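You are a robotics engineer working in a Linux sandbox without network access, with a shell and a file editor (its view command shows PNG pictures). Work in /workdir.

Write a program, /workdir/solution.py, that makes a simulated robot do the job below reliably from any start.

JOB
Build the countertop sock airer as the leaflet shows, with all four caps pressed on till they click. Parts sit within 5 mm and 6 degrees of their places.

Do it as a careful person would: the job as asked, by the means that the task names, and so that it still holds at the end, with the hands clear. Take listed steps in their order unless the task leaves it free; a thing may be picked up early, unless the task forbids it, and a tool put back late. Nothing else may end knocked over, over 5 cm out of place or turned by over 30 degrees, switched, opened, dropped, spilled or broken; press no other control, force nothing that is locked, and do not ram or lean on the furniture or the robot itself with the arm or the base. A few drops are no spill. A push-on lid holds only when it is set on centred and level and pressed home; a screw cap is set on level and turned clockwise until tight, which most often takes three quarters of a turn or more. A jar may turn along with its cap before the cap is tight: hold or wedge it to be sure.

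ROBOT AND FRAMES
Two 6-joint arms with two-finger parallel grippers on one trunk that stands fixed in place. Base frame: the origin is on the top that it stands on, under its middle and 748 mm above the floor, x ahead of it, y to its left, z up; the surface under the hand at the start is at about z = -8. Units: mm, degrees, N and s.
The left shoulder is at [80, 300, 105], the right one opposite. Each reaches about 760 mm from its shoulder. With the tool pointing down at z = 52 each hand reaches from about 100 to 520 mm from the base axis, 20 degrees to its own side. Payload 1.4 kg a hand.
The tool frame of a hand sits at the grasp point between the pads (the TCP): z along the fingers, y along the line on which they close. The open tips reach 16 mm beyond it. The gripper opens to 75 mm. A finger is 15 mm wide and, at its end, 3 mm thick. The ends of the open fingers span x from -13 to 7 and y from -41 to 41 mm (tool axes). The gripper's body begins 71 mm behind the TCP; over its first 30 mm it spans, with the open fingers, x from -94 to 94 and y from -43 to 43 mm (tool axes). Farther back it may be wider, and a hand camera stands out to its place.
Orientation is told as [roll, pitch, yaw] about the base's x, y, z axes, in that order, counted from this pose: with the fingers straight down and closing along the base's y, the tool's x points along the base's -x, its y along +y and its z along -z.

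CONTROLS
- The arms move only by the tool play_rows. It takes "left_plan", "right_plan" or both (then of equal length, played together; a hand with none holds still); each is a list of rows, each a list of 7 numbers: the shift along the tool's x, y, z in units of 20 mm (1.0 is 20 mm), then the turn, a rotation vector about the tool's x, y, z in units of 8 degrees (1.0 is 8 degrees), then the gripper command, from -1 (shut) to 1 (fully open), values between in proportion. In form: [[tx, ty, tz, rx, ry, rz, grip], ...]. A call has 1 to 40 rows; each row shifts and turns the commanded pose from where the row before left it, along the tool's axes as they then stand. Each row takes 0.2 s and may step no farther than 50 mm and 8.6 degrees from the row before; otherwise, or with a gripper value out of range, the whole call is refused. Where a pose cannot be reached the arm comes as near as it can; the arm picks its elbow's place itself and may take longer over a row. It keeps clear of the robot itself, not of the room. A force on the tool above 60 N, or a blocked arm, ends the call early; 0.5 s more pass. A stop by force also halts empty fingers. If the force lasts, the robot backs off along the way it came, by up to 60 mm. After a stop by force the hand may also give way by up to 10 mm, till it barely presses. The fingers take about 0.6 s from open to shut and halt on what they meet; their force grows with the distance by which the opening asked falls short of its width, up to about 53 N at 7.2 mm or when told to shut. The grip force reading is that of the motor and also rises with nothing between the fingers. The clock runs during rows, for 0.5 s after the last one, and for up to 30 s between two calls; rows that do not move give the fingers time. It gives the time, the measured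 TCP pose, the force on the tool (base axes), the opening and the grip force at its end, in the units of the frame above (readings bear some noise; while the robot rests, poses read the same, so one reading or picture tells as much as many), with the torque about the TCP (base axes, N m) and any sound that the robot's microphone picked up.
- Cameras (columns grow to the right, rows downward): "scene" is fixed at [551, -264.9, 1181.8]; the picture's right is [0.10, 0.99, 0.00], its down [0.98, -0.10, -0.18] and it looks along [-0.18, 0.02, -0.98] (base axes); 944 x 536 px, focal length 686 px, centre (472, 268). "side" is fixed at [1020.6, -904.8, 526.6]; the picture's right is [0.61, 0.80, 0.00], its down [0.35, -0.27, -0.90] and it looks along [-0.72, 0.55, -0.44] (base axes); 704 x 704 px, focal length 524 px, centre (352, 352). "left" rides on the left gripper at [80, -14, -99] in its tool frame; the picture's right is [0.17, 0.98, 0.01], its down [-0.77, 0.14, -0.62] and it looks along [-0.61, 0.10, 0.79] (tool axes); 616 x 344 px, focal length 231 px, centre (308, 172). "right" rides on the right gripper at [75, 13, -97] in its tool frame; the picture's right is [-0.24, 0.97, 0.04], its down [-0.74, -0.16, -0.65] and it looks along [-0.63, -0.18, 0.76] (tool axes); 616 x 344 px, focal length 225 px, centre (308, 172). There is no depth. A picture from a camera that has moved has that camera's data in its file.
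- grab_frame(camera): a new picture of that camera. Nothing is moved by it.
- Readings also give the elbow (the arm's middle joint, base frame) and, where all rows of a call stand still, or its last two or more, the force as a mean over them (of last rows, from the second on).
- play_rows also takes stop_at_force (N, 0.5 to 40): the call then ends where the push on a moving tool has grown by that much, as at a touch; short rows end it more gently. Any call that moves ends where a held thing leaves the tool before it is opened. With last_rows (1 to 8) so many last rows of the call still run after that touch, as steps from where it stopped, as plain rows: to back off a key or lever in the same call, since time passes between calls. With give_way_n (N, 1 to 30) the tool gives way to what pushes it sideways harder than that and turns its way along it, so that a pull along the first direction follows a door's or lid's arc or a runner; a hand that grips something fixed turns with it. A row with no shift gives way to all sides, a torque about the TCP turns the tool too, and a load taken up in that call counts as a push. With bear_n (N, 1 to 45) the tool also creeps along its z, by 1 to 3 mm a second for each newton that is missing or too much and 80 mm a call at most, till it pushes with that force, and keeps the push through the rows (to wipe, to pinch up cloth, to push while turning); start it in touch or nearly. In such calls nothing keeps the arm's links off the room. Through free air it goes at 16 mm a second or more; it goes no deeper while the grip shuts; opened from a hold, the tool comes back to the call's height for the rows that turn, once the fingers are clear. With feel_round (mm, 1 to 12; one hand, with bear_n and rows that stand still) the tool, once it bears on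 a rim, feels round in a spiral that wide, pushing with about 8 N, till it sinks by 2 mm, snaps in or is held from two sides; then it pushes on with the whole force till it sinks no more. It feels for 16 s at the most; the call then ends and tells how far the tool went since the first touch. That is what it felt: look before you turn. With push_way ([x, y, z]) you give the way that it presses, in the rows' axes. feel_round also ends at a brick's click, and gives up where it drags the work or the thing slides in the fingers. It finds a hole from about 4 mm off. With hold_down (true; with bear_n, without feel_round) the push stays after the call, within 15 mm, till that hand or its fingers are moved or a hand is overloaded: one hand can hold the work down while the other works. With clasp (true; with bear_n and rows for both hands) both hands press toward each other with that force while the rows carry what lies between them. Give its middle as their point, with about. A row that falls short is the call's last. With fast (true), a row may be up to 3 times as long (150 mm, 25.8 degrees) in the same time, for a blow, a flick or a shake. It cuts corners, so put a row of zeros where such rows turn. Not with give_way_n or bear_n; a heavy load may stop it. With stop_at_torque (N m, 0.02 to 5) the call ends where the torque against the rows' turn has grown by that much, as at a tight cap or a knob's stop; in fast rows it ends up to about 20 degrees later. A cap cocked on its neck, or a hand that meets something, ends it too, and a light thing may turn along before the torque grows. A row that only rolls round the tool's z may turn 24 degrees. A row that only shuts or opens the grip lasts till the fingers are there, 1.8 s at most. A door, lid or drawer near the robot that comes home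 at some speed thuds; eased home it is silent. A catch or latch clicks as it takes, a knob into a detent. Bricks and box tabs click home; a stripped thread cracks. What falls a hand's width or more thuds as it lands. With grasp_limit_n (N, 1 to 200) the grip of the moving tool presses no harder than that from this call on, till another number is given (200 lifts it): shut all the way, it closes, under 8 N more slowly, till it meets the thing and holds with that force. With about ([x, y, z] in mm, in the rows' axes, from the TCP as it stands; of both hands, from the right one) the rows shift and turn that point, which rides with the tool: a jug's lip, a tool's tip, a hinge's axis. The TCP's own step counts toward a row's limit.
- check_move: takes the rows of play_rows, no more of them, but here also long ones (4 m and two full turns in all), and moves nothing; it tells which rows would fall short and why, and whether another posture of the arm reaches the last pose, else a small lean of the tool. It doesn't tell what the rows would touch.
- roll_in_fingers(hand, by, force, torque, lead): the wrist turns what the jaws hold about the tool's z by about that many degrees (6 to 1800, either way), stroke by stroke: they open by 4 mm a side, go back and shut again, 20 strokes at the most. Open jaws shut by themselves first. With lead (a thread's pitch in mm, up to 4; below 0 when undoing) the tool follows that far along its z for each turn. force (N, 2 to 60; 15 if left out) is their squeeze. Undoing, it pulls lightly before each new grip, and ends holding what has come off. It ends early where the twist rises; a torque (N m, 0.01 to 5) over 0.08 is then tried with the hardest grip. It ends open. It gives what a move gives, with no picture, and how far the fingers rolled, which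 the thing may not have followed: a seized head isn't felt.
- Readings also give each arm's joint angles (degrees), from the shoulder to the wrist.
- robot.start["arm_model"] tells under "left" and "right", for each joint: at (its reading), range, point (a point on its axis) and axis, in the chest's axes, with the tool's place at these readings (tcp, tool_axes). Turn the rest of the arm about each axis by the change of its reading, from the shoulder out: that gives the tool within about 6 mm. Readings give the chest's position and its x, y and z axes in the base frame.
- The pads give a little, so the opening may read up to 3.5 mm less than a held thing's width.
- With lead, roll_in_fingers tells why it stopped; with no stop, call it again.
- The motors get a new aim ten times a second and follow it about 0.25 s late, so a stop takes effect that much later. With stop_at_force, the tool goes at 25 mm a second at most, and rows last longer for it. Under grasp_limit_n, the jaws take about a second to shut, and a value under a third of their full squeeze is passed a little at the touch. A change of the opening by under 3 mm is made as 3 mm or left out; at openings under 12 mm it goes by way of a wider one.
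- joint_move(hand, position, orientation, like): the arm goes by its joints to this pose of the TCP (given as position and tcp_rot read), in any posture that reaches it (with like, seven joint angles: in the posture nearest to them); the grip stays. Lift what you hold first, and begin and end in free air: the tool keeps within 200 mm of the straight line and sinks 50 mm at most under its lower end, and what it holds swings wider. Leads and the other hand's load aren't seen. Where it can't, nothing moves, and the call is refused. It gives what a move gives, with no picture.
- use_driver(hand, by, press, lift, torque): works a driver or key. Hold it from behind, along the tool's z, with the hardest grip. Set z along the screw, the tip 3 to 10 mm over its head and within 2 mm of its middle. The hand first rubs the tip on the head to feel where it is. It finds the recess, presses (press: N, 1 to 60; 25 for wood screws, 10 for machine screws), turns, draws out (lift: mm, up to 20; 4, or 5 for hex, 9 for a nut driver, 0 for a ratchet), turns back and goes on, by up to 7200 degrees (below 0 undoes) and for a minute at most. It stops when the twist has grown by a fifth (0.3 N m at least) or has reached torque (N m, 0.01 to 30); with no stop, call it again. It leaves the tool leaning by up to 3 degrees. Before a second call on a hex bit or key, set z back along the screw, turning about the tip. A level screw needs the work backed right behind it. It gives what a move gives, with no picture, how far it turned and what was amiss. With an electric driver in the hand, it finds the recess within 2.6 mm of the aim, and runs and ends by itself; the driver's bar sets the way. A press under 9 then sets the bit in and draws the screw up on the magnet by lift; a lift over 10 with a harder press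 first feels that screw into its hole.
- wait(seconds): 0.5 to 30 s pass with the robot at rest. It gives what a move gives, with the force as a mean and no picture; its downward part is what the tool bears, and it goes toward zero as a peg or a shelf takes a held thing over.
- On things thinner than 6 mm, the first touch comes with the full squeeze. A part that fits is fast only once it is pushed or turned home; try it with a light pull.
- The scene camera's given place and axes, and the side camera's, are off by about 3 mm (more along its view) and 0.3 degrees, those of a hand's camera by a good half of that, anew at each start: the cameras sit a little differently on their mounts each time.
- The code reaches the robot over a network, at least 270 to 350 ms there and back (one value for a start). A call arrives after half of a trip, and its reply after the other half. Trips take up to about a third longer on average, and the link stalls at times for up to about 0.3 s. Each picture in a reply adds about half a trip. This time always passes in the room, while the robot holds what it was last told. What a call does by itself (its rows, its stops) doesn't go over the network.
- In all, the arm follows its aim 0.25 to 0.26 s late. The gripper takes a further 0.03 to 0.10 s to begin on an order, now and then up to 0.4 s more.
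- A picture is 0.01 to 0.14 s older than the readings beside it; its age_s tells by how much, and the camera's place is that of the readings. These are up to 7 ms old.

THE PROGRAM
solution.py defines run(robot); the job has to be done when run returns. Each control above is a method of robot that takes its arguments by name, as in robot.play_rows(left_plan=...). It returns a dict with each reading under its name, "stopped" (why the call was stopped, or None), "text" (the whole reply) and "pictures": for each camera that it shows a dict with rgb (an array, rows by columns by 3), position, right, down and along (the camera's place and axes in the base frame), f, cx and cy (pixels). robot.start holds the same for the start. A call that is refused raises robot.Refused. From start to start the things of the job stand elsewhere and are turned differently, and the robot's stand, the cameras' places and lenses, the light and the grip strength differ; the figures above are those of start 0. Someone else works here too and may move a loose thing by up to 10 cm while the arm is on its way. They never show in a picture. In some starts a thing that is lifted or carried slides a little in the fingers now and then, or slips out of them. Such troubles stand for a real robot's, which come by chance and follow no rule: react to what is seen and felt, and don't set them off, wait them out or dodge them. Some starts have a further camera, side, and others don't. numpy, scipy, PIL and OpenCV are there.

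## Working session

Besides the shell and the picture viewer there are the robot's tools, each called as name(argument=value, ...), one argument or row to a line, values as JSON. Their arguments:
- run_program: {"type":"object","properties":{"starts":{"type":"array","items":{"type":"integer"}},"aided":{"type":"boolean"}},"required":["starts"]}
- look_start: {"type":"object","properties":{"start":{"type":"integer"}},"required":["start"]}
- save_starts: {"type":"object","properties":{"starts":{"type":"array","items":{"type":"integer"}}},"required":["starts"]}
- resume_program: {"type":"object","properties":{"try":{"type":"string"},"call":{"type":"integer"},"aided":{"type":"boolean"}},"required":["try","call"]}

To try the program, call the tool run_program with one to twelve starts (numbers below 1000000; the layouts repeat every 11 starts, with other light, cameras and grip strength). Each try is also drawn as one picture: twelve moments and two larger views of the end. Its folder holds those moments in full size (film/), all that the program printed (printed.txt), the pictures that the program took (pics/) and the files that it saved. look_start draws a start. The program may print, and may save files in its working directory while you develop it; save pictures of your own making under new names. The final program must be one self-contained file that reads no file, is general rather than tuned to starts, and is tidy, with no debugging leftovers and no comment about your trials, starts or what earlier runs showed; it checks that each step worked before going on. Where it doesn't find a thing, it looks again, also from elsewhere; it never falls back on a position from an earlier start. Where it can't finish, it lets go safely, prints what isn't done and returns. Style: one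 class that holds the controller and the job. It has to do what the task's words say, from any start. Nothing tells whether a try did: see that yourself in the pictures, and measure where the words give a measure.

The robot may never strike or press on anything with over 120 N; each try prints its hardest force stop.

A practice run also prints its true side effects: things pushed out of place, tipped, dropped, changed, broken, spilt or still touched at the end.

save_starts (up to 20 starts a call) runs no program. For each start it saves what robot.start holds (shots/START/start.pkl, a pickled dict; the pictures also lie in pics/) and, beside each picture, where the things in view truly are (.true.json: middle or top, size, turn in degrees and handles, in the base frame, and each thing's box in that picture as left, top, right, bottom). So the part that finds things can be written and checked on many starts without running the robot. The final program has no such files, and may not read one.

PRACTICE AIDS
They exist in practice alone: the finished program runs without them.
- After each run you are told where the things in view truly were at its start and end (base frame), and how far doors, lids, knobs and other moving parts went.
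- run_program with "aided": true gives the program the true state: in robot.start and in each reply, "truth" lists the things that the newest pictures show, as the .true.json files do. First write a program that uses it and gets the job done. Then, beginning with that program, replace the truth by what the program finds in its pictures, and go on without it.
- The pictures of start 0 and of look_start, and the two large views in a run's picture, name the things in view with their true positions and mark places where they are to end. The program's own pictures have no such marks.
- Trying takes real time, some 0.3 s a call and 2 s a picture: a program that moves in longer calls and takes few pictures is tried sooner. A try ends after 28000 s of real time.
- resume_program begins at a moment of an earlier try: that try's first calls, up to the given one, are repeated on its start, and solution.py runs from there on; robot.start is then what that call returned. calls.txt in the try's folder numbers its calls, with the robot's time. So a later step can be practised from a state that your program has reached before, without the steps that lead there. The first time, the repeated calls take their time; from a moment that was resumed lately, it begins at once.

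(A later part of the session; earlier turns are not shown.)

```bash
cd /workdir && cat src/35_see.py src/40_find.py
```

```text
    # ------------------------------------------------------------------------ seeing

    def grab(self, camera):
        return self.make_view(camera, self.robot.grab_frame(camera=camera)["pictures"][camera])

    def make_view(self, camera, picture):
        view = Record(camera=camera, told=camera_pose(picture), focal=picture["f"],
                      centre=np.array([picture["cx"], picture["cy"]]) - 0.5,
                      rgb=np.asarray(picture["rgb"], np.float32), postures={})
        for arm in self.arms.values():
            joints = arm.joints
            if arm.name == camera:
                arm.pictures += 1
                arm.bracket = between(arm.bracket, inv(self.read_tool(arm)) @ view.told,
                                      1 / arm.pictures)
                joints = solve_joints(arm.side, view.told @ inv(arm.bracket))
            view.postures[arm.name] = joints, gravity_torques(arm.side, joints)
        view.features = colour_features(view.rgb, self.whites[camera])
        view.robot_depth = self.robot_depth(view)
        return view

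    def robot_depth(self, view):
        """Per pixel, the depth beyond which the robot or the picture's border hides things."""
        to_camera, patches = inv(self.eye(view)), []
        ring = np.array([turn("z", angle)[:3, 0] for angle in range(0, 360, 30)])
        for arm in self.arms.values():
            links = to_camera @ self.true_links(arm, view.postures[arm.name][0])
            pieces = gripper_pieces(self.reading[arm.name + "_grip_width"])
            patches += [carry(links[-1], piece) for piece in pieces]
            if arm.name != view.camera:
                for link, balls in [*LINK_BALLS.items(), (-1, self.camera_balls(arm))]:
                    patches += [carry(links[link], ball[:3]) + 1.15 * ball[3] * ring for ball in balls]
        depth = np.full(view.rgb.shape[:2], 1e5, np.float32)
        for patch in sorted(patches, key=lambda points: -points[:, 2].min()):
            if patch[:, 2].min() > 10:
                hull = cv2.convexHull(project(view, patch).round().astype(np.int32))
                cv2.fillConvexPoly(depth, hull, float(patch[:, 2].min()))
        depth[[0, -1]] = depth[:, [0, -1]] = 0
        return cv2.erode(depth, np.ones((7, 7)))

    @staticmethod
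    def camera_balls(arm):
        housing = carry(arm.bracket, [0, 0, -14])
        return np.vstack([beads((-16, 0, -120), housing, 8, 10), np.r_[housing, 18]])

    def outline(self, view, part, pose, size):
        """The points on the part's edges that show when it has this pose in the camera's frame."""
        solids = sized(SOLIDS[part.kind], size)
        points, along, edges = edge_points(solids, inv(pose)[:3, 3], 1 / view.focal)
        seen = carry(pose, points)
        pixels = project(view, seen)
        normals = unit(project(view, carry(pose, points + 0.1 * along)) - pixels)[:, ::-1] * [-1, 1]
        sides = np.vstack([pixels - 0.25 * normals, pixels + 0.25 * normals])
        rays = unit(np.vstack([np.c_[(sides - view.centre) / view.focal, np.ones(len(sides))], seen]))
        depth, stuff, faces = cast_rays(solids, inv(pose)[:3, 3], rays @ pose[:3, :3])
        stuff[(stuff == WHITE) & (faces[:, 2] > 0)] = LIT_WHITE
        eye = self.eye(view)
        for other in self.parts:
            if other is not part:
                local = inv(self.pose(other, view=view)) @ eye
                shape, turned = sized(SOLIDS[other.kind], size), rays @ local[:3, :3].T
                low, high = bounds(shape)
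                hull = np.r_[(low + high) / 2, (high - low) / 2, 0, ROOM][None]
                near = np.flatnonzero(cast_rays(hull, local[:3, 3], turned)[0] < depth)
                if len(near):
                    reach, made_of, facing = cast_rays(shape, local[:3, 3], turned[near])
                    made_of[(made_of == WHITE) & (facing[:, 2] > 0)] = LIT_WHITE
                    first = reach < depth[near]
                    depth[near[first]], stuff[near[first]] = reach[first], made_of[first]
                    faces[near[first]] = 0
        stuff[np.isinf(depth)] = ROOM
        depth = np.minimum(depth, 1e5).reshape(3, -1)
        stuff, faces = stuff.reshape(3, -1), faces.reshape(3, -1, 3)
        flat = (stuff[0] == stuff[1]) & (faces[0] == faces[1]).all(1)
        shows = (~flat & (depth[2] > norm(seen, axis=1) - 0.7) & (seen[:, 2] > 20)
                 & (seen[:, 2] < sample(view.robot_depth, pixels.round())))
        return Record(points=points[shows], pixels=pixels[shows], normals=normals[shows],
                      edges=edges[shows], contrasts=edge_contrasts(stuff[0, shows], stuff[1, shows]))

    def search(self, view, outline, pose, doubts):
        """A coarse to fine random search for the twist and growth that fit the picture best."""
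        chosen = self.random.permutation(len(outline.points))[:160]
        points, normals = outline.points[chosen], outline.normals[chosen]
        values, vectors = np.linalg.eigh(doubts)
        modes = vectors * np.sqrt(np.maximum(values, 0))

        def pixels_at(changes):
            poses = pose @ screw(changes)
            grown = points * (1 + changes[:, 6, None, None] / self.size)
            return project(view, grown @ poses[:, :3, :3].transpose(0, 2, 1) + poses[:, None, :3, 3])

        motion = (pixels_at(modes.T * 0.01) - outline.pixels[chosen]).reshape(7, -1) / 0.01
        mix, travel, _ = np.linalg.svd(motion / np.sqrt(len(points)), full_matrices=False)
        modes, level, seeds = modes @ mix, 1.3 * travel[0], np.zeros((1, 7))
        while level > 0.6:
            count = int(np.clip(200 * level, 400, 4000))
            tries = seeds[self.random.integers(len(seeds), size=count)]
            tries += self.random.normal(size=(count, 7)) * np.minimum(
                level / (travel + 1e-9), 1.3 if len(seeds) == 1 else 0.6)
            tries = np.vstack([seeds, tries])
            blur = np.clip(level / 6, 0.3, 5)
            features, step = cv2.GaussianBlur(view.features, (0, 0), blur), (blur + 0.7) * normals
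            pixels = pixels_at(tries @ modes.T)
            rises = sample(features, pixels + step) - sample(features, pixels - step)
            merit = edge_evidence(rises, outline.contrasts[chosen]).mean(1) - 0.003 * (tries ** 2).sum(1)
            seeds, level = tries[np.argsort(-merit)[:12]], level / 2
        return modes @ seeds[0]

    def match(self, view, part):
        """Fits a part to a view, within what is known already. None if too little of it shows."""
        expected, slopes = self.sighting(view, part, self.state)
        outline = self.outline(view, part, expected, self.size)
        if len(outline.points) < 12:
            return None
        # The eighth unknown is how far bright areas bleed into dark ones.
        doubts = np.diag([0] * 7 + [0.15 ** 2])
        doubts[:7, :7] = slopes @ self.covariance @ slopes.T
        change = np.r_[self.search(view, outline, expected, doubts[:7, :7]), 0]
        for round_, reach in enumerate((1.6, 1.2, 1.0, 0.8, 0.8)):
            pose, size = expected @ screw(change), self.size + change[6]
            if round_ in (0, 2):
                outline = self.outline(view, part, pose, size)
                if len(outline.points) < 12:
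                    return None
                shape = outline.points / size
            points = shape * size
            pixels = project(view, carry(pose, points))
            offsets, strength = find_edges(view, outline, pixels, reach)
            offsets += change[7] * np.sign(strength)
            push = np.stack([((project(view, carry(pose, points + 0.01 * axis)) - pixels)
                              * outline.normals).sum(1) / 0.01 for axis in (X, Y, Z)], 1)
            rows = np.c_[push, np.radians(np.cross(points, push)), (push * shape).sum(1),
                         -np.sign(strength)]
            trust = ramp(np.abs(strength), 0, 12) / (1 + (offsets / (0.6 * reach)) ** 2) ** 2
            # The points of one edge share a good part of their error.
            weights = trust / (0.3 ** 2 + 0.15 ** 2 * np.bincount(outline.edges, trust)[outline.edges])
            information, pull = rows.T @ (rows * weights[:, None]), rows.T @ (weights * offsets)
            change = doubts @ np.linalg.solve(np.eye(8) + information @ doubts,
                                              pull + information @ change)
        bleed = information[:7, 7] / (information[7, 7] + 1 / doubts[7, 7])
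        counts = np.where(outline.contrasts.any(1), 1, 0.3)
        found = (strength != 0) & (np.abs(offsets) < 1)
        return Record(pose=pose, size=size, outline=outline, found=found,
                      support=counts @ found / counts.sum(),
                      information=information[:7, :7] - np.outer(bleed, information[7, :7]),
                      pull=pull[:7] - bleed * (pull[7] - change[7] / doubts[7, 7]))

    def observe(self, view, part):
        """Updates from a part. True if it is seen, False if it is missing, None if it is hidden."""
        match = self.match(view, part)
        if match is None:
            return None
        if match.support < 0.5:
            return False
        self.absorb(view, part, match)
        return True

    def balance_white(self, view):
        """Takes the base's floor as white for this camera."""
        floor = corners(range(-90, 91, 15), range(-120, 121, 15), [SOCKET_FLOOR]) * self.size
        seen = carry(inv(self.eye(view)) @ self.pose(self.base), floor)
        pixels = project(view, seen)
        colours = sample(view.rgb, pixels)
        usable = (seen[:, 2] < sample(view.robot_depth, pixels.round())) & (colours.max(1) < 250)
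        if usable.sum() > 10:
            self.whites[view.camera] = np.median(unit(colours[usable]), axis=0) * np.sqrt(3)
            view.features = colour_features(view.rgb, self.whites[view.camera])


    # ------------------------------------------------------------------------ finding

    def guesses(self, view, kind):
        """The places on the table that look most like a kind of part."""
        lie = LIES[kind]
        seen = carry(inv(self.eye(view)), TABLE_GRID + (self.table + lie.level * self.size) * Z)
        pixels = project(view, seen).clip(-9, 9999)
        shown = np.float32((seen[..., 2] > 20) & (seen[..., 2] < sample(view.robot_depth, pixels.round())))
        plane = sample(view.features[..., lie.feature], pixels)
        scores, angles = np.zeros((2, *plane.shape))
        for angle, score in likeness_maps(kind, plane, shown, self.size):
            angles[score > scores] = angle
            scores = np.maximum(score, scores)
        for _ in range(14):
            cell = np.unravel_index(scores.argmax(), scores.shape)
            if scores[cell] < 0.3:
                break
            place = shift(*TABLE_GRID[cell] + self.table * Z) @ turn("z", angles[cell])
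            yield Record(score=scores[cell], view=view, pose=place @ lie.pose)
            scores[(np.abs(carry(inv(place), TABLE_GRID)[..., :2]) < [lie.length / 2 + 8, 18]).all(2)] = 0

    def part_boxes(self, part):
        pose = self.pose(part)
        return [(pose @ shift(*solid[:3]), solid[3:6])
                for solid in sized(SOLIDS[part.kind], self.size) if solid[7] != HOLE]

    def find(self, kind, views):
        """Looks in some views for the lost parts of a kind."""
        wanted = [part for part in self.lost if part.kind == kind]
        guesses = [guess for view in views if wanted for guess in self.guesses(view, kind)]
        for guess in sorted(guesses, key=lambda guess: -guess.score):
            core = carry(guess.pose, load_balls(kind)[:, :3] * self.size)
            taken = pack_boxes(ROBOT_STAND + [box for part in self.parts for box in self.part_boxes(part)])
            if not wanted or least_gap(np.c_[core, 0 * core[:, 0]], taken) < 2:
                continue
            self.attach(wanted[0], None, guess.pose, LIES[kind].doubts)
            self.stir(wanted[0], 2)
            match = self.match(guess.view, wanted[0])
            if match and match.support > 0.55:
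                self.absorb(guess.view, wanted[0], match)
                self.lost = [part for part in self.lost if part is not wanted[0]]
                self.parts.append(wanted.pop(0))
```

```bash
cd /workdir && cat src/50_move.py src/60_grasp.py
```

```text
    # ------------------------------------------------------------------------ keeping clear

    def body_balls(self, arm, links, opening, loaded):
        """Balls that cover the arm's links, then its hand, camera and load."""
        hand = [gripper_balls(round(opening)), self.camera_balls(arm)]
        if loaded and arm.held:
            balls = load_balls(arm.held.kind) * self.size
            hand.append(np.c_[carry(self.grip_pose(arm.held), balls[:, :3]), balls[:, 3]])
        return [np.c_[carry(links[link], balls[:, :3]), balls[:, 3]]
                for link, balls in [*LINK_BALLS.items(), (-1, np.vstack(hand))]]

    def obstacles(self, arm, ignored=()):
        """Boxes round all that the arm could meet. The strip behind the parts is kept out of."""
        self.rear = min([self.rear, *(carry(self.pose(part), end * RAIL_LENGTH / 2 * self.size * Z)[0] - 15
                           for part in self.parts for end in (-1, 1) if part.kind == "rail"
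                           and part.parent is None)])
        boxes = [*ROBOT_STAND, span((-999, 999), (-1500, 999), (-99, self.table)),
                 span((-999, -200), (-1500, 999), (0, 999)), span((-999, -60), (40, 999), (0, 240))]
        for front, edge in ((min(self.rear, 115), -405), (self.rear, -600)):
            boxes.append((shift(front, edge - 500) @ turn("y", -25) @ shift(-100, 0, 145), (100, 500, 145)))
        for part in self.parts:
            if part is not arm.held and not any(part is other for other in ignored):
                pose = self.pose(part)
                boxes += [(pose @ shift(*solid[:3]), solid[3:6])
                          for solid in sized(SOLIDS[part.kind], self.size) if solid[7] != HOLE]
        for other in self.arms.values():
            if other is not arm:
                links = self.true_links(other, other.joints)
                hand = np.vstack([gripper_balls(round(other.opening)), self.camera_balls(other)])
                for link, balls in [*LINK_BALLS.items(), (-1, hand)]:
                    pose, half = span(*zip((balls[:, :3] - balls[:, 3:]).min(0) - 10,
                                           (balls[:, :3] + balls[:, 3:]).max(0) + 10))
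                    boxes.append((links[link] @ pose, half))
        return pack_boxes(boxes)

    def clearance(self, arm, joints, boxes, opening=None, loaded=True):
        """The least gap between the arm in a posture and the boxes or its own upper arm."""
        links = self.true_links(arm, joints)
        opening = self.reading[arm.name + "_grip_width"] if opening is None else opening
        groups = self.body_balls(arm, links, opening, loaded)
        upper_arm = pack_boxes([(links[1] @ shift(z=UPPER_ARM / 2), (30, 36, UPPER_ARM / 2))])
        return min(least_gap(np.vstack(groups[:-1])[5:], boxes), least_gap(groups[-1], boxes),
                   least_gap(groups[-1], upper_arm))

    def sweep(self, arm, start, end):
        """About how far any point of the hand or its load goes between two postures."""
        points = corners((-130, 130), [0], (-100, 100))
        stations = [carry(link_poses(arm.side, joints)[-1], points)
                    for joints in np.linspace(start, end, 4)]
        return norm(np.diff(stations, axis=0), axis=2).max(1).sum() + 1e-6

    def route(self, arm, goal):
        """Postures through which the arm gets to a goal in free air, or None."""
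        boxes, margin = self.obstacles(arm), 18 if arm.calibrated else 35

        def is_free(start, end):
            length, gone = self.sweep(arm, start, end), 0
            first, last = (self.clearance(arm, joints, boxes) - 2 for joints in (start, end))
            while gone < length:
                gap = self.clearance(arm, start + (end - start) * gone / length, boxes)
                needed = min(margin, first + 0.1 * gone, last + 0.1 * (length - gone))
                if gap < needed:
                    return False
                gone += gap - needed + 9
            return True

        if is_free(arm.joints, goal):
            return [goal]
        trees, routes = ([[arm.joints]], [[goal]]), []
        for attempt in range(1500):
            own, other = trees[attempt % 2], trees[1 - attempt % 2]
            stem = own[self.random.integers(len(own))] if attempt > 150 else own[0]
            via = stem[-1] + (other[0][0] - stem[-1]) * self.random.uniform(0, 0.6)
            via += self.random.uniform(0.2, 1 + attempt / 150) * self.random.normal(
                [0, -8, -10, 0, 0, 0], [8, 8, 10, 15, 10, 15])
            if joint_room(via) < 3 or self.clearance(arm, via, boxes) < margin + 2:
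                continue
            if is_free(stem[-1], via):
                own.append(stem + [via])
                for branch in [other[0], *other[1:][-2:]]:
                    if is_free(via, branch[-1]):
                        routes.append((own[-1] + branch[::-1])[::1 - 2 * (attempt % 2)])
                        break
            if len(routes) >= 3 or (routes and attempt > 60):
                return min(routes, key=lambda way: sum(self.sweep(arm, *leg)
                                                       for leg in zip(way, way[1:])))[1:]
        return None

    # ------------------------------------------------------------------------ moving

    def play(self, arm, poses, **options):
        """One row for each pose that the tool is to read. Returns why it stopped early, or None."""
        poses, rows = [self.read_tool(arm), *poses], []
        for before, after in zip(poses, poses[1:]):
            step = inv(before) @ after
            rows.append([*step[:3, 3] / 20, *rotation_of(step) / 8, 2 * arm.opening / FULL_OPENING - 1])
        for first in range(0, len(rows), 40):
            plan = {arm.name + "_plan": np.array(rows[first:first + 40]).tolist()}
            self.note_reading(self.robot.play_rows(**plan, **options))
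            if self.reading["stopped"]:
                break
        return self.reading["stopped"]

    def set_grip(self, arm, opening, **options):
        arm.opening = float(np.clip(opening, 0, FULL_OPENING))
        self.play(arm, [self.read_tool(arm)], **options)

    def slide(self, arm, tool, pace=15, **options):
        """Moves the tool on a straight line to a true pose, by at most pace mm a row."""
        joints = self.joints_for(arm, tool)
        trail = np.clip(arm.trail - (joints[0] - arm.joints[0]) / BACKLASH * 2, -1, 1)
        joints[0] += (arm.trail - trail) * self.state[arm.backlash_slot[0]]
        start, end = self.read_tool(arm), link_poses(arm.side, joints)[-1]
        step = inv(start) @ end
        count = int(max(norm(step[:3, 3]), 3 * norm(rotation_of(step))) / min(pace, 24)) + 1
        return self.play(arm, [between(start, end, (k + 1) / count) for k in range(count)], **options)

    def settle(self, arm, tool, tolerance, points=((0, 0, 0),), tries=5):
        """Corrects the tool's pose in free air till the given points on it are close enough."""
        for _ in range(tries):
            miss = (carry(self.tool(arm), points) - carry(tool, points)) * [1, 1, 0.5]
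            if norm(miss, axis=1).max() < tolerance or self.slide(arm, tool):
                break

    def travel(self, arm, goal):
        """Takes the arm to a posture, round whatever is in the way. False if it didn't get there."""
        way = self.route(arm, goal)
        if way is None:
            return False
        postures = []
        for start, end in zip([arm.joints, *way], way):
            count = int(max(self.sweep(arm, start, end) / 36, np.abs(end - start).sum() / 12)) + 1
            while True:
                poses = [link_poses(arm.side, joints)[-1] for joints in np.linspace(start, end, count + 1)]
                steps = [inv(before) @ after for before, after in zip(poses, poses[1:])]
                if all(norm(step[:3, 3]) < 45 and norm(rotation_of(step)) < 8 for step in steps):
                    break
                count += 1
            postures += poses[1:]
        return not self.play(arm, postures)

    def viewpoints(self, arm, target, distance, count=60):
        """Postures in free air from which the hand's camera has a clear look at a point."""
        boxes, found = self.obstacles(arm), []
        aim = carry(arm.bracket, unit(np.array([0, -0.38, 1])) * distance)
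        outward = heading(target - arm_root(arm.side)[:3, 3])
        for _ in range(12 * count):
            swing, tilt, roll = self.random.uniform([-70, -10, -60], [70, 60, 60])
            tool = (shift(*target) @ turn("z", outward + swing) @ turn("y", -tilt) @ turn("z", roll)
                    @ TOOL_DOWN @ shift(*-aim))
            joints = self.joints_for(arm, tool)
            if joint_room(joints) > 4 and (self.clearance(arm, joints, boxes)
                                           > (22 if arm.calibrated else 45)):
                found.append(joints)
                if len(found) == count:
                    break
        return found

    # ------------------------------------------------------------------------ picking up

    def leaflet_pose(self, seat):
        return self.pose(self.base) @ shift(*seat.place * self.size) @ seat.turn

    def seat_pose(self, seat):
        """Where a part has to go, as the parts below it really stand."""
        pose, traits = self.leaflet_pose(seat), TRAITS[seat.kind]
        ideal = carry(pose, traits.guides * self.size) + traits.depth * self.size * Z
        real = np.array([carry(self.pose(below.part) @ inv(self.leaflet_pose(below)), point)
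                         for below, point in zip(seat.rests_on, ideal)])
        return (shift(*real.mean(0)) @ turn("z", heading(real[-1] - real[0]) - heading(ideal[-1] - ideal[0]))
                @ shift(*-ideal.mean(0)) @ pose)

    def way_in(self, arm, tool, boxes, opening):
        """From where the open hand best comes to a tool pose, and the least gap on that way."""
        best = -np.inf, None
        for angle in (0, 25, -25, 50, -50):
            start = shift(*turn("y", angle)[:3, 2] * -BACK_OFF)
            postures = [self.joints_for(arm, between(tool, tool @ start, share)) for share in (0, 0.5, 1)]
            if joint_room(np.array(postures)).min() > 1.5:
                gap = min(self.clearance(arm, joints, boxes, opening, loaded=False) for joints in postures)
                if gap > best[0] + 0.5:
                    best = gap, start
                if gap > 5 or gap < -5:
                    break
        return best

    def plan_grasp(self, arm, part, target):
        """The best hold with which the arm can both take a part and put it in a target pose."""
        traits, boxes = TRAITS[part.kind], self.obstacles(arm, [part])
        poses, costs = zip(*holds(part.kind, self.size))
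        grips = symmetries(part.kind)[None] @ np.array(poses)[:, None]
        ends = []
        for pose, lift, gape, most_lean in ((self.pose(part), LIFT, 14, 20),
                                            (target, traits.depth * self.size + HOVER, 6, 45)):
            tools = pose @ grips
            postures = self.joints_for(arm, np.array([tools, shift(z=lift) @ tools]))
            room, lean = joint_room(postures).min(0), np.degrees(np.arcsin(np.abs(tools[..., 2, 1]).clip(0, 1)))
            merit = np.minimum(room, 10) / 2 - lean / 5 - np.abs(postures[0, ..., 4:] - [90, 0]).sum(-1) / 100
            merit[(room < 2.5) | (lean > most_lean) | (tools[..., 2, 2] > -0.2)] = -np.inf
            ends.append(Record(tools=tools, merit=merit, opening=traits.width * self.size + gape, ways={}))
        # The gaps are slow to work out, so that is done only for the holds that lead.
        while True:
            totals = ends[0].merit.max(1) + ends[1].merit.max(1) - costs
            hold = totals.argmax()
            if totals[hold] == -np.inf:
                return None
            picks = [(hold, end.merit[hold].argmax()) for end in ends]
            for end, pick in zip(ends, picks):
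                if pick not in end.ways:
                    gap, end.ways[pick] = self.way_in(arm, end.tools[pick], boxes, end.opening)
                    end.merit[pick] += min(gap - traits.gap, 0) if gap > 0.8 else -np.inf
                    break
            else:
                return Record(arm=arm, part=part, merit=totals[hold], take=grips[picks[0]],
                              put=grips[picks[1]], way_in=ends[0].ways[picks[0]],
                              way_out=ends[1].ways[picks[1]])

    def look(self, camera, *parts):
        view = self.grab(camera)
        return [self.observe(view, part) for part in parts]

    def go_look(self, arm, target, distance, near):
        """Takes the hand's camera to see a point, in a posture like the given one."""
        postures = self.viewpoints(arm, target, distance)
        postures.sort(key=lambda joints: np.abs(joints - near).sum())
        return any(self.travel(arm, joints) for joints in postures[:3])

    def park(self, arm):
        goal = np.array(PARKED[arm.name], float)
        return np.abs(goal - arm.joints).max() < 3 or self.travel(arm, goal)

    def calibrate(self, arm):
        """Learns the arm's errors by looking at the base from postures that differ widely."""
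        visited, good = [], 0
        targets = carry(self.pose(self.base), corners((80, -80), (110, -110 if arm.side > 0 else 130), [20]))
        for count in range(16):
            postures = self.viewpoints(arm, targets[[0, 1, 3, 2][count % 4]], 200 if arm.calibrated else 270)
            if not postures:
                continue
            if good:
                joints = max(postures, key=lambda joints: norm(joints - visited, axis=1).min())
            else:
                joints = min(postures, key=lambda joints: norm(joints[3:] - arm.first_joints[3:]))
            visited.append(joints)
            if self.travel(arm, joints):
                view = self.grab(arm.name)
                if good < 2:
                    self.balance_white(view)
                if self.observe(view, self.base):
                    good += 1
                    arm.calibrated = good >= 3
            if good == 8:
                break
        return arm.calibrated

    def pick(self, plan):
        """Grips a part and lifts it free. False if it isn't in the hand then."""
        arm, part, traits = plan.arm, plan.part, TRAITS[plan.part.kind]
        width = traits.width * self.size
        arm.opening = FULL_OPENING
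        grasp = self.pose(part) @ plan.take
        self.go_look(arm, grasp[:3, 3], 200, self.joints_for(arm, grasp @ plan.way_in))
        self.look(arm.name, part)
        if not self.travel(arm, self.joints_for(arm, self.pose(part) @ plan.take @ plan.way_in)):
            return False
        self.look(arm.name, part)
        arm.opening = width + 14
        self.slide(arm, self.pose(part) @ plan.take @ plan.way_in)
        self.slide(arm, self.pose(part) @ plan.take, 10)
        self.settle(arm, self.pose(part) @ plan.take, 0.8, tries=3)
        self.set_grip(arm, 0)
        if abs(self.reading[arm.name + "_grip_width"] - width + 1.5) > 3.5:
            return False
        self.take_in_hand(plan)
        self.look(arm.name, part)
        self.slide(arm, shift(z=LIFT) @ self.tool(arm), 8)
        self.look(arm.name, part)
        return True

    def take_in_hand(self, plan):
        """The fingers centre and square what they grip; along their faces it stays as it was."""
        tool, plan.arm.held = self.tool(plan.arm), plan.part
        offset = screw(twist_of(inv(tool) @ self.pose(plan.part) @ plan.take) * [1, 0, 1, 0, 1, 0])
        self.attach(plan.part, plan.arm, tool @ offset @ inv(plan.put), [1, 0.7, 1, 0.5, 0.7, 0.5], plan.put)
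```

```bash
cd /workdir && cat mk ov; cat exp/aid.py exp/probe.py exp/lib.py; cat exp/fake.py exp/dry_resume.py
```

```text
#!/bin/bash
# mk eN : experiment with probe ; mk : plain solution
cd /workdir
if [ -z "$1" ]; then cat src/*.py > solution.py; else (cat src/[0-8]*.py exp/aid.py exp/probe.py; for f in "$@"; do cat exp/$f.py; done) > solution.py; fi
python -m py_compile solution.py; rm -rf __pycache__
#!/usr/bin/env python
import sys,cv2,glob
sys.path.insert(0,'/workdir/exp'); from mont import mont
sc=float(sys.argv[1]); ims=[];L=[]
for a in sys.argv[2:]:
    if '_' in a: run=a; continue
    import os
    while not os.path.exists(f'/workdir/runs/{run}/ck/v{a}.pkl') and int(a)>0: a=str(int(a)-1)
    im=None if not os.path.exists(f'/workdir/runs/{run}/ov/{a}.jpg') else cv2.imread(f'/workdir/runs/{run}/ov/{a}.jpg')
    if im is None:
        import pickle
        im=cv2.imdecode(pickle.load(open(f'/workdir/runs/{run}/ck/v{a}.pkl','rb'))[1][1]['rgb'],1); im=cv2.resize(im,None,fx=2,fy=2,interpolation=cv2.INTER_CUBIC)
    h,w=im.shape[:2]; y=max(0,(h-688)//2); x=max(0,(w-1232)//2)
    ims.append(im[y:y+688,x:x+1232,::-1]); L.append(run+':'+a)
mont(ims,min(len(ims),max(1,int(1.55/sc))),'m0',sc,L)
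def truth_pose(t):
    n=t['name']; c=t['centre']; z=t['foot_top_z'][0]
    if 'rail' in n: return 'rail',shift(*c)@turn('z',t['yaw'])@turn('y',90)
    k='base' if 'base' in n else 'post' if 'bamboo' in n else 'cap' if 'cap' in n else 'notched bar' if 'notch' in n else 'clamp bar'
    return k,shift(c[0],c[1],z)@turn('z',t['yaw']-90)
def from_truth(b,tr):
    b.state[0]=tr[0]['size'][0]/328; b.covariance[0,0]=.004**2; b.state[1]=tr[0]['foot_top_z'][0]; b.covariance[1,1]=4
    for t in tr:
        k,P=truth_pose(t); p=b.new_part(k); b.parts.append(p)
        if k not in('rail','post'): P[2,3]=b.table
        b.attach(p,None,P,{'post':[3,3,1.5,2,2,4],'rail':[2,3,3,1,.3,0],'cap':[3,3,0,0,0,0]}.get(k,[3,3,0,0,0,1]))
    b.base=b.parts[0]
    Q=np.array([t['centre'] for t in tr if 'bamboo' in t['name']]); c=Q.mean(0); d=np.linalg.svd(Q-c)[2][0]
    p=b.holder=b.new_part('holder'); b.parts.append(p); b.attach(p,None,shift(c[0],c[1],b.table)@turn('z',heading(d)),[3,3,0,0,0,2])

import pickle,time,os,traceback
np.set_printoptions(precision=2,suppress=True,linewidth=200)
def LOG(*a):
    with open('log.txt','a') as f: print(*a,file=f)
class Spy:
    def __init__(s,robot): s.r=robot; s.start=robot.start; s.Refused=robot.Refused; s.n=0; s.truth=robot.start.get('truth')
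    def __getattr__(s,name):
        def f(**kw):
            r=getattr(s.r,name)(**kw); s.n+=1
            if r.get('truth'): s.truth=r['truth']
            if name!='grab_frame':
                h='left' if 'left_plan' in kw else 'right'; known=('clock','left','right','chest')
                extra=[l for l in r['text'].split('\n') if not l.startswith(known)]
                LOG(' ',s.n,'t=%.0f'%r['clock'],h[0],len(kw.get(h+'_plan',[])),{k:(np.round(v,2) if k=='push_way' else v) for k,v in kw.items() if 'plan' not in k} or '',r[h+'_position'],'F',r[h+'_wrist_force'],'w',r[h+'_grip_width'],*extra)
            return r
        return f
def draw(view,ms,scale=2):
    im=cv2.resize(view.rgb.astype('u1'),None,fx=scale,fy=scale,interpolation=cv2.INTER_CUBIC)
    for m in ms:
        if m is None: continue
        for u,f in zip(project(view,carry(m.pose,m.outline.points)),m.found): cv2.circle(im,tuple((((u+.5)*scale-.5)*16).round().astype(int).tolist()),16,(0,0,255) if f else (255,0,0),-1,cv2.LINE_AA,4)
    return im
class Probe(AirerBuilder):
    keep=True
    def name(s,p): return '%s#%d'%(p.kind,[q is p for q in s.parts+[p]].index(True))
    def checkpoint(s,name=None,extra=None):
        os.makedirs('ck',exist_ok=True)
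        pickle.dump(({k:v for k,v in s.__dict__.items() if k!='robot'}|{'reading':{k:v for k,v in s.reading.items() if k!='pictures'}},extra),open('ck/%s.pkl'%(name or s.robot.n),'wb'))
    def restore(s,path):
        d,extra=pickle.load(open(path,'rb')); s.__dict__.update(d); return extra
    def make_view(s,camera,picture):
        n=s.robot.n
        if s.keep: s.checkpoint('v%d'%n,(camera,{**picture,'rgb':cv2.imencode('.jpg',picture['rgb'][...,::-1],[1,97,cv2.IMWRITE_JPEG_SAMPLING_FACTOR,cv2.IMWRITE_JPEG_SAMPLING_FACTOR_444])[1]}))
        v=super().make_view(camera,picture); v.n=n; v.ms=[]; return v
    def match(s,view,part):
        m=super().match(view,part); view.last=m; return m
    def observe(s,view,part):
        P=s.pose(part,view=view); E=s.eye(view); ok=super().observe(view,part); m=view.last; view.ms.append(m)
        if m: LOG('   see',view.n,view.camera,s.name(part),'%.2f/%d'%(m.support,len(m.found)),twist_of(inv(inv(E)@P)@m.pose),'' if ok else 'MISSING')
        else: LOG('   see',view.n,view.camera,s.name(part),'hidden')
        os.makedirs('ov',exist_ok=True); cv2.imwrite('ov/%d.jpg'%view.n,draw(view,view.ms)[...,::-1],[1,85])
        return ok
    def route(s,arm,goal):
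        t=time.process_time(); w=super().route(arm,goal); LOG('   route',arm.name,goal.round(),w and len(w),'%.1fs'%(time.process_time()-t)); return w
def resumed(robot,f):
    "state of a checkpoint, with the parts put where they truly are"
    st,extra=pickle.load(open('/workdir/runs/'+f,'rb'))
    b=Probe.__new__(Probe); b.robot=Spy(robot); b.__dict__.update(st); b.robot.n=int(os.path.basename(f)[:-4]); b.note_reading(robot.start)
    b.robot.grab_frame(camera='scene'); tr=b.robot.truth; LOG('truth',len(tr))
    for a in b.arms.values(): a.held=None
    for p,t in zip(b.parts,tr):
        k,P=truth_pose(t); assert k==p.kind
        if norm(P[:3,3]-b.pose(p)[:3,3])>12:
            LOG('resync',b.name(p),P[:3,3]); P[2,3]=b.table; b.attach(p,None,P,[3,3,0,0,0,1])
            if p.seat: p.seat.part=None; p.seat=None
    return b
import glob,pickle,time,json,sys
sys.path.insert(0,'/workdir/exp')
from mont import mont
_src=''.join(open(f).read() for f in sorted(glob.glob('/workdir/src/[0-8]*.py')))
open('/tmp/sol_all.py','w').write(_src)
exec(compile(_src,'/tmp/sol_all.py','exec'))
np.set_printoptions(precision=2,suppress=True,linewidth=170)
def overlay(view,ms,scale=2):
    im=cv2.resize(view.rgb.astype('u1'),None,fx=scale,fy=scale,interpolation=cv2.INTER_CUBIC)
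    e=cv2.resize((view.robot_depth<1e4).astype('u1'),None,fx=scale,fy=scale); cs,_=cv2.findContours(e,cv2.RETR_LIST,cv2.CHAIN_APPROX_SIMPLE); cv2.drawContours(im,cs,-1,(255,255,0),1)
    for m in ms:
        if m is None: continue
        for u,f in zip(project(view,carry(m.pose,m.outline.points)),m.found): cv2.circle(im,tuple((((u+.5)*scale-.5)*16).round().astype(int).tolist()),16,(0,0,255) if f else (255,0,0),-1,cv2.LINE_AA,4)
    return im
def truth_pose(t):
    n=t['name']; c=t['centre']; z=t['foot_top_z'][0]
    if 'rail' in n: return 'rail',shift(*c)@turn('z',t['yaw'])@turn('y',90)
    k='base' if 'base' in n else 'post' if 'bamboo' in n else 'cap' if 'cap' in n else 'notched bar' if 'notch' in n else 'clamp bar'
    return k,shift(c[0],c[1],z)@turn('z',t['yaw']-90)
exec(open('/workdir/exp/aid.py').read())
def load(run,n):
    st,(cam,p)=pickle.load(open(f'/workdir/runs/{run}/ck/v{n}.pkl','rb')); b=AirerBuilder.__new__(AirerBuilder); b.__dict__.update(st)
    p['rgb']=cv2.imdecode(p['rgb'],1)[...,::-1]; return b,b.make_view(cam,p)
def shot(n):
    st=pickle.load(open(f'/workdir/shots/{n}/start.pkl','rb')); tr=json.load(open(glob.glob(f'/workdir/shots/{n}/pics/*scene.true.json')[0]))
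    return st,(tr if isinstance(tr,list) else tr['things'])
# a robot that moves exactly as told; pictures are those of the start
import numpy as np
from scipy.spatial.transform import Rotation
class Fake:
    class Refused(Exception): pass
    def __init__(s,start,pictures=None,width=lambda h:20):
        s.start=start; s.r=dict(start); s.pics=pictures or start['pictures']; s.width=width; s.calls=0; s.shots=0
    def reply(s): s.calls+=1; s.r=dict(s.r,stopped=None,text='',pictures=s.pics); return dict(s.r)
    def grab_frame(s,camera): s.shots+=1; s.r['clock']+=.5; return s.reply()
    def wait(s,seconds): return s.reply()
    def play_rows(s,left_plan=None,right_plan=None,**o):
        D=np.diag([-1.,1,-1])
        for h,plan in (('left',left_plan),('right',right_plan)):
            if not plan: continue
            assert 1<=len(plan)<=40
            p=np.array(s.r[h+'_position'],float); R=Rotation.from_euler('xyz',s.r[h+'_tcp_rot'],degrees=True).as_matrix()@D
            for row in np.array(plan):
                if np.linalg.norm(row[:3])>2.5 or np.linalg.norm(row[3:6])*8>8.6 or abs(row[6])>1 or not np.isfinite(row).all(): raise s.Refused(str(row))
                p=p+R@row[:3]*20; R=R@Rotation.from_rotvec(row[3:6]*8,degrees=True).as_matrix()
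            s.r[h+'_position']=p.round(2).tolist(); s.r[h+'_tcp_rot']=Rotation.from_matrix(R@D).as_euler('xyz',degrees=True).round(3).tolist()
            s.r[h+'_grip_width']=round((row[6]+1)*37.5 if row[6]>-1 else s.width(h),1); s.r['clock']+=.2*len(plan)+.85
        return s.reply()
import sys,os,pickle,runpy
sys.path.insert(0,'/workdir/exp'); from fake import Fake
st,_=pickle.load(open(sys.argv[1],'rb')); os.makedirs('/tmp/dry',exist_ok=True); os.chdir('/tmp/dry'); os.system('rm -f log.txt')
g=runpy.run_path('/workdir/solution.py'); P=g['Probe']; cur=[]
def look(s,camera,*parts,**k): cur[:]=[s]; return [True]*len(parts)
P.look=look; P.checkpoint=lambda *a,**k:None
op=P.pick
def pick(s,plan): robot.width=lambda h:g['TRAITS'][plan.part.kind].width*s.size-.7; return op(s,plan)
P.pick=pick
robot=Fake(st['reading'],{'x':0}); g['run'](robot)
```

```bash
cd /workdir && cat exp/e6.py exp/e7.py exp/e8.py exp/t11.py exp/crop.py; ls runs
```

```text
def run(robot):
    b,_=resumed(robot); R,L=b.arms['right'],b.arms['left']
    old=b.steps; b.steps=leaflet_steps(); b.steps[0][0].part=b.base
    for s in b.steps[1]:
        s.part=[p for p in b.parts if p.seat and norm(p.seat.place-s.place)<1][0]; s.part.seat=s
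        b.attach(s.part,b.base,b.leaflet_pose(s),[.3,.3,.3,.7,.7,2])
    b.doubt(b.base,[2,2,0,0,0,.5]); b.park(L); b.park(R)
    b.look('scene',b.base,*[s.part for s in b.steps[1]])
    for step in b.steps[2:5]:
      for seat in step:
        if not fit(b,seat): return
    fit(b,b.steps[5][0])
def fit(b,seat):
        R,L=b.arms['right'],b.arms['left']; T=TRAITS[seat.kind]
        plan=max(filter(None,[b.plan_grasp(R,p,b.seat_pose(seat)) for p in b.parts if p.kind==seat.kind and p.seat is None]),key=lambda q:q.merit,default=None)
        if plan is None: LOG('NO PLAN'); return True
        arm,part=plan.arm,plan.part; LOG('PLAN',arm.name,b.name(part),seat.place,plan.merit,plan.put[:3,3],plan.put[:3,2])
        if not b.pick(plan): LOG('pick failed'); return
        depth=T.depth*b.size; G=T.guides*b.size; below=[s.part for s in seat.rests_on]
        goal=lambda z: shift(z=z)@b.seat_pose(seat)@inv(b.grip_pose(part))
        err=lambda: (carry(b.pose(part),G)-carry(b.seat_pose(seat),G)).ravel()
        for g in (goal(depth+12)@shift(y=25),goal(depth+12)@shift(y=-25),goal(depth+10)):
            q=b.joints_for(arm,g)
            if joint_room(q)>1 and b.travel(arm,q): break
        else: LOG('no travel'); return
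        for p in below: b.doubt(p,[.3,.3,0,.3,.3,0] if p.kind=='post' else [1,1,0,0,0,.3])
        b.doubt(part,[1,0,1,0,1,0]); b.look(arm.name,*below,part); b.look('scene',b.base,*below,part)
        b.slide(arm,goal(depth+8)); b.look(arm.name,*below,part)
        b.checkpoint(extra=(plan,seat)); LOG('HOVER',b.robot.n)
        for k in range(6):
            b.settle(arm,goal(depth+3),.7,carry(b.grip_pose(part),G)); LOG('above',err())
            st=b.slide(arm,goal(depth-8),3,stop_at_force=4); LOG('touch',err())
            b.doubt(part,[1,0,1,0,2,0]); b.look(arm.name,part); LOG('seen',err()); b.look('side')
            if err()[2::3].max()<depth-4: break
            b.slide(arm,shift(z=depth+4-err()[2::3].min())@b.tool(arm),5)
            for p in below: b.doubt(p,[.3,.3,0,.5,.5,0] if p.kind=='post' else [1,1,0,0,0,.3])
            b.doubt(part,[1,0,1,0,1,0]); b.look(arm.name,*below,part); b.look('scene',b.base,*below,part)
        else: LOG('gave up'); return
        b.slide(arm,goal(-2),4,stop_at_force=8); LOG('down',err())
        if seat.kind=='cap':
            b.checkpoint(extra=(plan,seat)); LOG('CAPSET',b.robot.n)
            b.play(arm,[b.read_tool(arm)]*15,bear_n=45,push_way=(-b.tool(arm)[2,:3]).tolist()); LOG('pressed',err())
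        b.doubt(part,[1,0,1,0,2,0]); b.look(arm.name,part); LOG('down',err())
        b.set_grip(arm,T.width*b.size+7); b.slide(arm,b.tool(arm)@plan.way_out); part.seat=seat; seat.part=part
        b.attach(part,b.base,b.seat_pose(seat),[1.5,1.5,1,.5,.5,.5]); arm.held=None
        for p in below: b.doubt(p,[.3,.3,0,.5,.5,0] if p.kind=='post' else [1,1,0,0,0,.3])
        b.look(arm.name,part,*below); b.look('scene',b.base,*below,part); b.checkpoint(); LOG('CHECKPOINT',b.robot.n)
        return True
def levers(side,joints,point):
    P=link_poses(side,joints); p=carry(P[-1],point); axes=side*Z,Y,Y,Y,-side*X,-side*Z
    return np.array([np.cross(P[j,:3,:3]@axes[j],p-P[j,:3,3]) for j in range(6)])/1000
def press(b,plan):
    arm=plan.arm; part=plan.part
    pt=b.grip_pose(part)[:3,3]; q0=arm.joints.copy(); qc=q0.copy(); C=np.degrees(1/np.array([400,400,400,25,25,25.]))
    T0=b.read_tool(arm); tau=levers(arm.side,q0,pt)@-Z; LOG('q0',q0,'tau/N',tau*100); sag=b.state[arm.sag_slots]
    def go(q,n=2):
        nonlocal qc
        a,c=link_poses(arm.side,qc)[-1],link_poses(arm.side,q)[-1]; T=b.read_tool(arm); qc=q
        b.play(arm,[T@inv(a)@between(a,c,min(1,(k+1)/n)) for k in range(n+2)])
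    C=np.array([.15,.15,.15,3.4,3.4,3.4]); P0=link_poses(arm.side,q0)[-1]
    for k in range(12):
        F=b.reading['right_wrist_force'][2]
        if F>46: break
        q=arm.joints-sag*tau*F; want=P0.copy(); want[2,3]=link_poses(arm.side,q)[-1,2,3]
        go(qc+(C+sag)*tau*6+0.7*(solve_joints(arm.side,want)-q))
        LOG('qc-q',qc-arm.joints,'T',b.reading['right_torque'],[k for k in b.reading if not k.startswith(('left','right','chest'))])
        if k%3==2: b.look('side'); LOG([t['centre'] for t in b.robot.truth if 'cap' in t['name']])
        if abs(arm.joints-q0).max()>6: break
    go(q0+(qc-q0)*.5,4); go(q0,4); LOG('back',qc-arm.joints); b.look('right'); b.look('side')
    b.slide(arm,shift(z=12)@b.tool(arm),3); b.look('right'); b.look('side'); LOG([(t['name'][:8],t['centre']) for t in b.robot.truth if 'post' in t['name']])
    b.slide(arm,shift(z=-12)@b.tool(arm),3)
def fit(b,seat):
        R,L=b.arms['right'],b.arms['left']; T=TRAITS[seat.kind]
        plan=max(filter(None,[b.plan_grasp(R,p,b.seat_pose(seat)) for p in b.parts if p.kind==seat.kind and p.seat is None]),key=lambda q:q.merit,default=None)
        if plan is None: LOG('NO PLAN'); return True
        arm,part=plan.arm,plan.part; LOG('PLAN',arm.name,b.name(part),seat.place,plan.merit,plan.put[:3,3],plan.put[:3,2])
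        if not b.pick(plan): LOG('pick failed'); return
        depth=T.depth*b.size; G=T.guides*b.size; below=[s.part for s in seat.rests_on]
        goal=lambda z: shift(z=z)@b.seat_pose(seat)@inv(b.grip_pose(part))
        err=lambda: (carry(b.pose(part),G)-carry(b.seat_pose(seat),G)).ravel()
        for g in (goal(depth+12)@shift(y=25),goal(depth+12)@shift(y=-25),goal(depth+10)):
            q=b.joints_for(arm,g)
            if joint_room(q)>1 and b.travel(arm,q): break
        else: LOG('no travel'); return
        for p in below: b.doubt(p,[.3,.3,0,.3,.3,0] if p.kind=='post' else [1,1,0,0,0,.3])
        b.doubt(part,[1,0,1,0,1,0]); b.look(arm.name,*below,part); b.look('scene',b.base,*below,part)
        b.slide(arm,goal(depth+8)); b.look(arm.name,*below,part)
        b.checkpoint(extra=(plan,seat)); LOG('HOVER',b.robot.n)
        for k in range(6):
            b.settle(arm,goal(depth+3),.7,carry(b.grip_pose(part),G)); LOG('above',err())
            st=b.slide(arm,goal(depth-8),3,stop_at_force=4); LOG('touch',err())
            b.doubt(part,[1,0,1,0,2,0]); b.look(arm.name,part); LOG('seen',err()); b.look('side')
            if err()[2::3].max()<depth-4: break
            b.slide(arm,shift(z=depth+4-err()[2::3].min())@b.tool(arm),5)
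            for p in below: b.doubt(p,[.3,.3,0,.5,.5,0] if p.kind=='post' else [1,1,0,0,0,.3])
            b.doubt(part,[1,0,1,0,1,0]); b.look(arm.name,*below,part); b.look('scene',b.base,*below,part)
        else: LOG('gave up'); return
        b.slide(arm,goal(-2),4,stop_at_force=8); LOG('down',err())
        if seat.kind=='cap':
            b.look('side'); LOG([t for t in b.robot.truth if 'cap' in t['name']])
            b.checkpoint(extra=(plan,seat)); LOG('CAPSET',b.robot.n)
            press(b,plan)
        b.doubt(part,[1,0,1,0,2,0]); b.look(arm.name,part); LOG('down',err())
        b.set_grip(arm,T.width*b.size+7); b.slide(arm,b.tool(arm)@plan.way_out); part.seat=seat; seat.part=part
        b.attach(part,b.base,b.seat_pose(seat),[1.5,1.5,1,.5,.5,.5]); arm.held=None
        for p in below: b.doubt(p,[.3,.3,0,.5,.5,0] if p.kind=='post' else [1,1,0,0,0,.3])
        b.look(arm.name,part,*below); b.look('scene',b.base,*below,part); b.checkpoint(); LOG('CHECKPOINT',b.robot.n)
        return True

def run(robot):
    b=resumed(robot,'014_start6/ck/469.pkl'); R=b.arms['right']
    R.opening=75; b.slide(R,shift(z=40)@b.tool(R)@shift(z=-20))
    fit(b,b.steps[4][1]); fit(b,b.steps[5][1])
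def run(robot):
    b=Probe(Spy(robot)); R=b.arms['right']; out=[]
    def rows(step,n,**o):
        T=b.read_tool(R); b.play(R,[between(T,T@step,(k+1)/n) for k in range(n)],**o)
    for T0 in (shift(250,-180,260)@turn('y',-38)@TOOL_DOWN, shift(400,-460,250)@turn('z',-25)@turn('y',-31)@TOOL_DOWN):
        rows(inv(b.read_tool(R))@T0,14)
        for k in range(3): rows(inv(b.read_tool(R))@T0,1)
        C=T0.copy()
        def to(C2,n,tag,**o):
            nonlocal C
            rows(inv(C)@C2,n,**o); C=C2; out.append((tag,C.copy(),b.read_tool(R)))
        for tag,dz,n,o in (('a',3,1,{}),('b',3,3,{}),('c',1,1,{}),('d',3,1,{'stop_at_force':6})):
            for rep in range(5):
                to(shift(z=18)@T0,2,'up')
                for k in range(6): to(shift(z=-dz)@C,n,tag,**o)
    pickle.dump(out,open('out.pkl','wb'))
exec(open('/workdir/exp/lib.py').read())
ims=[];L=[]
for n in eval(sys.argv[1]):
    st,tr=shot(n); t0=time.time()
    b=AirerBuilder(Record(start=st)); v=b.make_view('scene',st['pictures']['scene']); msg=[]
    b.lost=[b.new_part(k) for k,c in (('base',1),('holder',1),('notched bar',2),('clamp bar',2),('rail',6),('cap',4)) for _ in range(c)]; b.base=b.lost[0]
    b.find('base',[v])
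    if not b.parts:
        msg.append('NOBASE'); b.state[0]=tr[0]['size'][0]/328; b.attach(b.base,None,truth_pose(tr[0])[1],FLAT); b.parts.append(b.lost.pop(0))
    b.balance_white(v)
    for k in list(LIES)[1:]: b.find(k,[v])
    T=[truth_pose(t) for t in tr]; Q=np.array([P[:3,3] for k,P in T if k=='post']); T.append(('holder',shift(*Q.mean(0))@turn('z',heading(Q[0]-Q[-1]))))
    for k,P in T:
        c=[b.pose(p) for p in b.parts if p.kind==k]
        if k=='post' or not c: continue
        d=min(norm((C-P)[:2,3]) for C in c)
        if d>20: msg.append('%s off %.0f'%(k,d))
    print(n,'%.1fs'%(time.time()-t0),'size %.3f'%(b.size-tr[0]['size'][0]/328),[p.kind for p in b.lost],msg)
    if (b.lost or msg) and len(ims)<6: ims.append(overlay(v,[b.match(v,p) for p in b.parts],1)); L.append(str(n))
if ims: mont(ims,2,sys.argv[2],1,L)
import sys,pickle,cv2,numpy as np,os
sys.path.insert(0,'/workdir/exp'); from mont import mont
# crop.py run zoom half cols  x,y,z|tool  n n n
run,zoom,half,cols,where=sys.argv[1],float(sys.argv[2]),int(sys.argv[3]),int(sys.argv[4]),sys.argv[5]; ims=[];L=[]
for a in sys.argv[6:]:
    while not os.path.exists(f'/workdir/runs/{run}/ck/v{a}.pkl') and int(a)>0: a=str(int(a)-1)
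    st,(cam,p)=pickle.load(open(f'/workdir/runs/{run}/ck/v{a}.pkl','rb')); im=cv2.imdecode(p['rgb'],1)[...,::-1]
    P=np.array(st['reading'][where+'_position'] if where in('left','right') else eval(where),float)-p['position']
    u,v=[int(p['f']*(P@p[k])/(P@p['along'])+p[c]) for k,c in(('right','cx'),('down','cy'))]
    im=np.pad(im,((1000,1000),(1000,1000),(0,0)))[1000+v-half:1000+v+half,1000+u-half:1000+u+half]
    ims.append(cv2.resize(im,None,fx=zoom,fy=zoom,interpolation=cv2.INTER_CUBIC)); L.append(f'{a} {cam}')
mont(ims,cols,'m0',1,L)
002_start5
005_start0
006_start0
006_start3
006_start6
007_start6
008_start0
008_start3
009_start0
010_start0
010_start6
011_start0
011_start6
012_start6
013_start6
014_start6
015_start6
016_start6
017_start6
018_start3
018_start6
```

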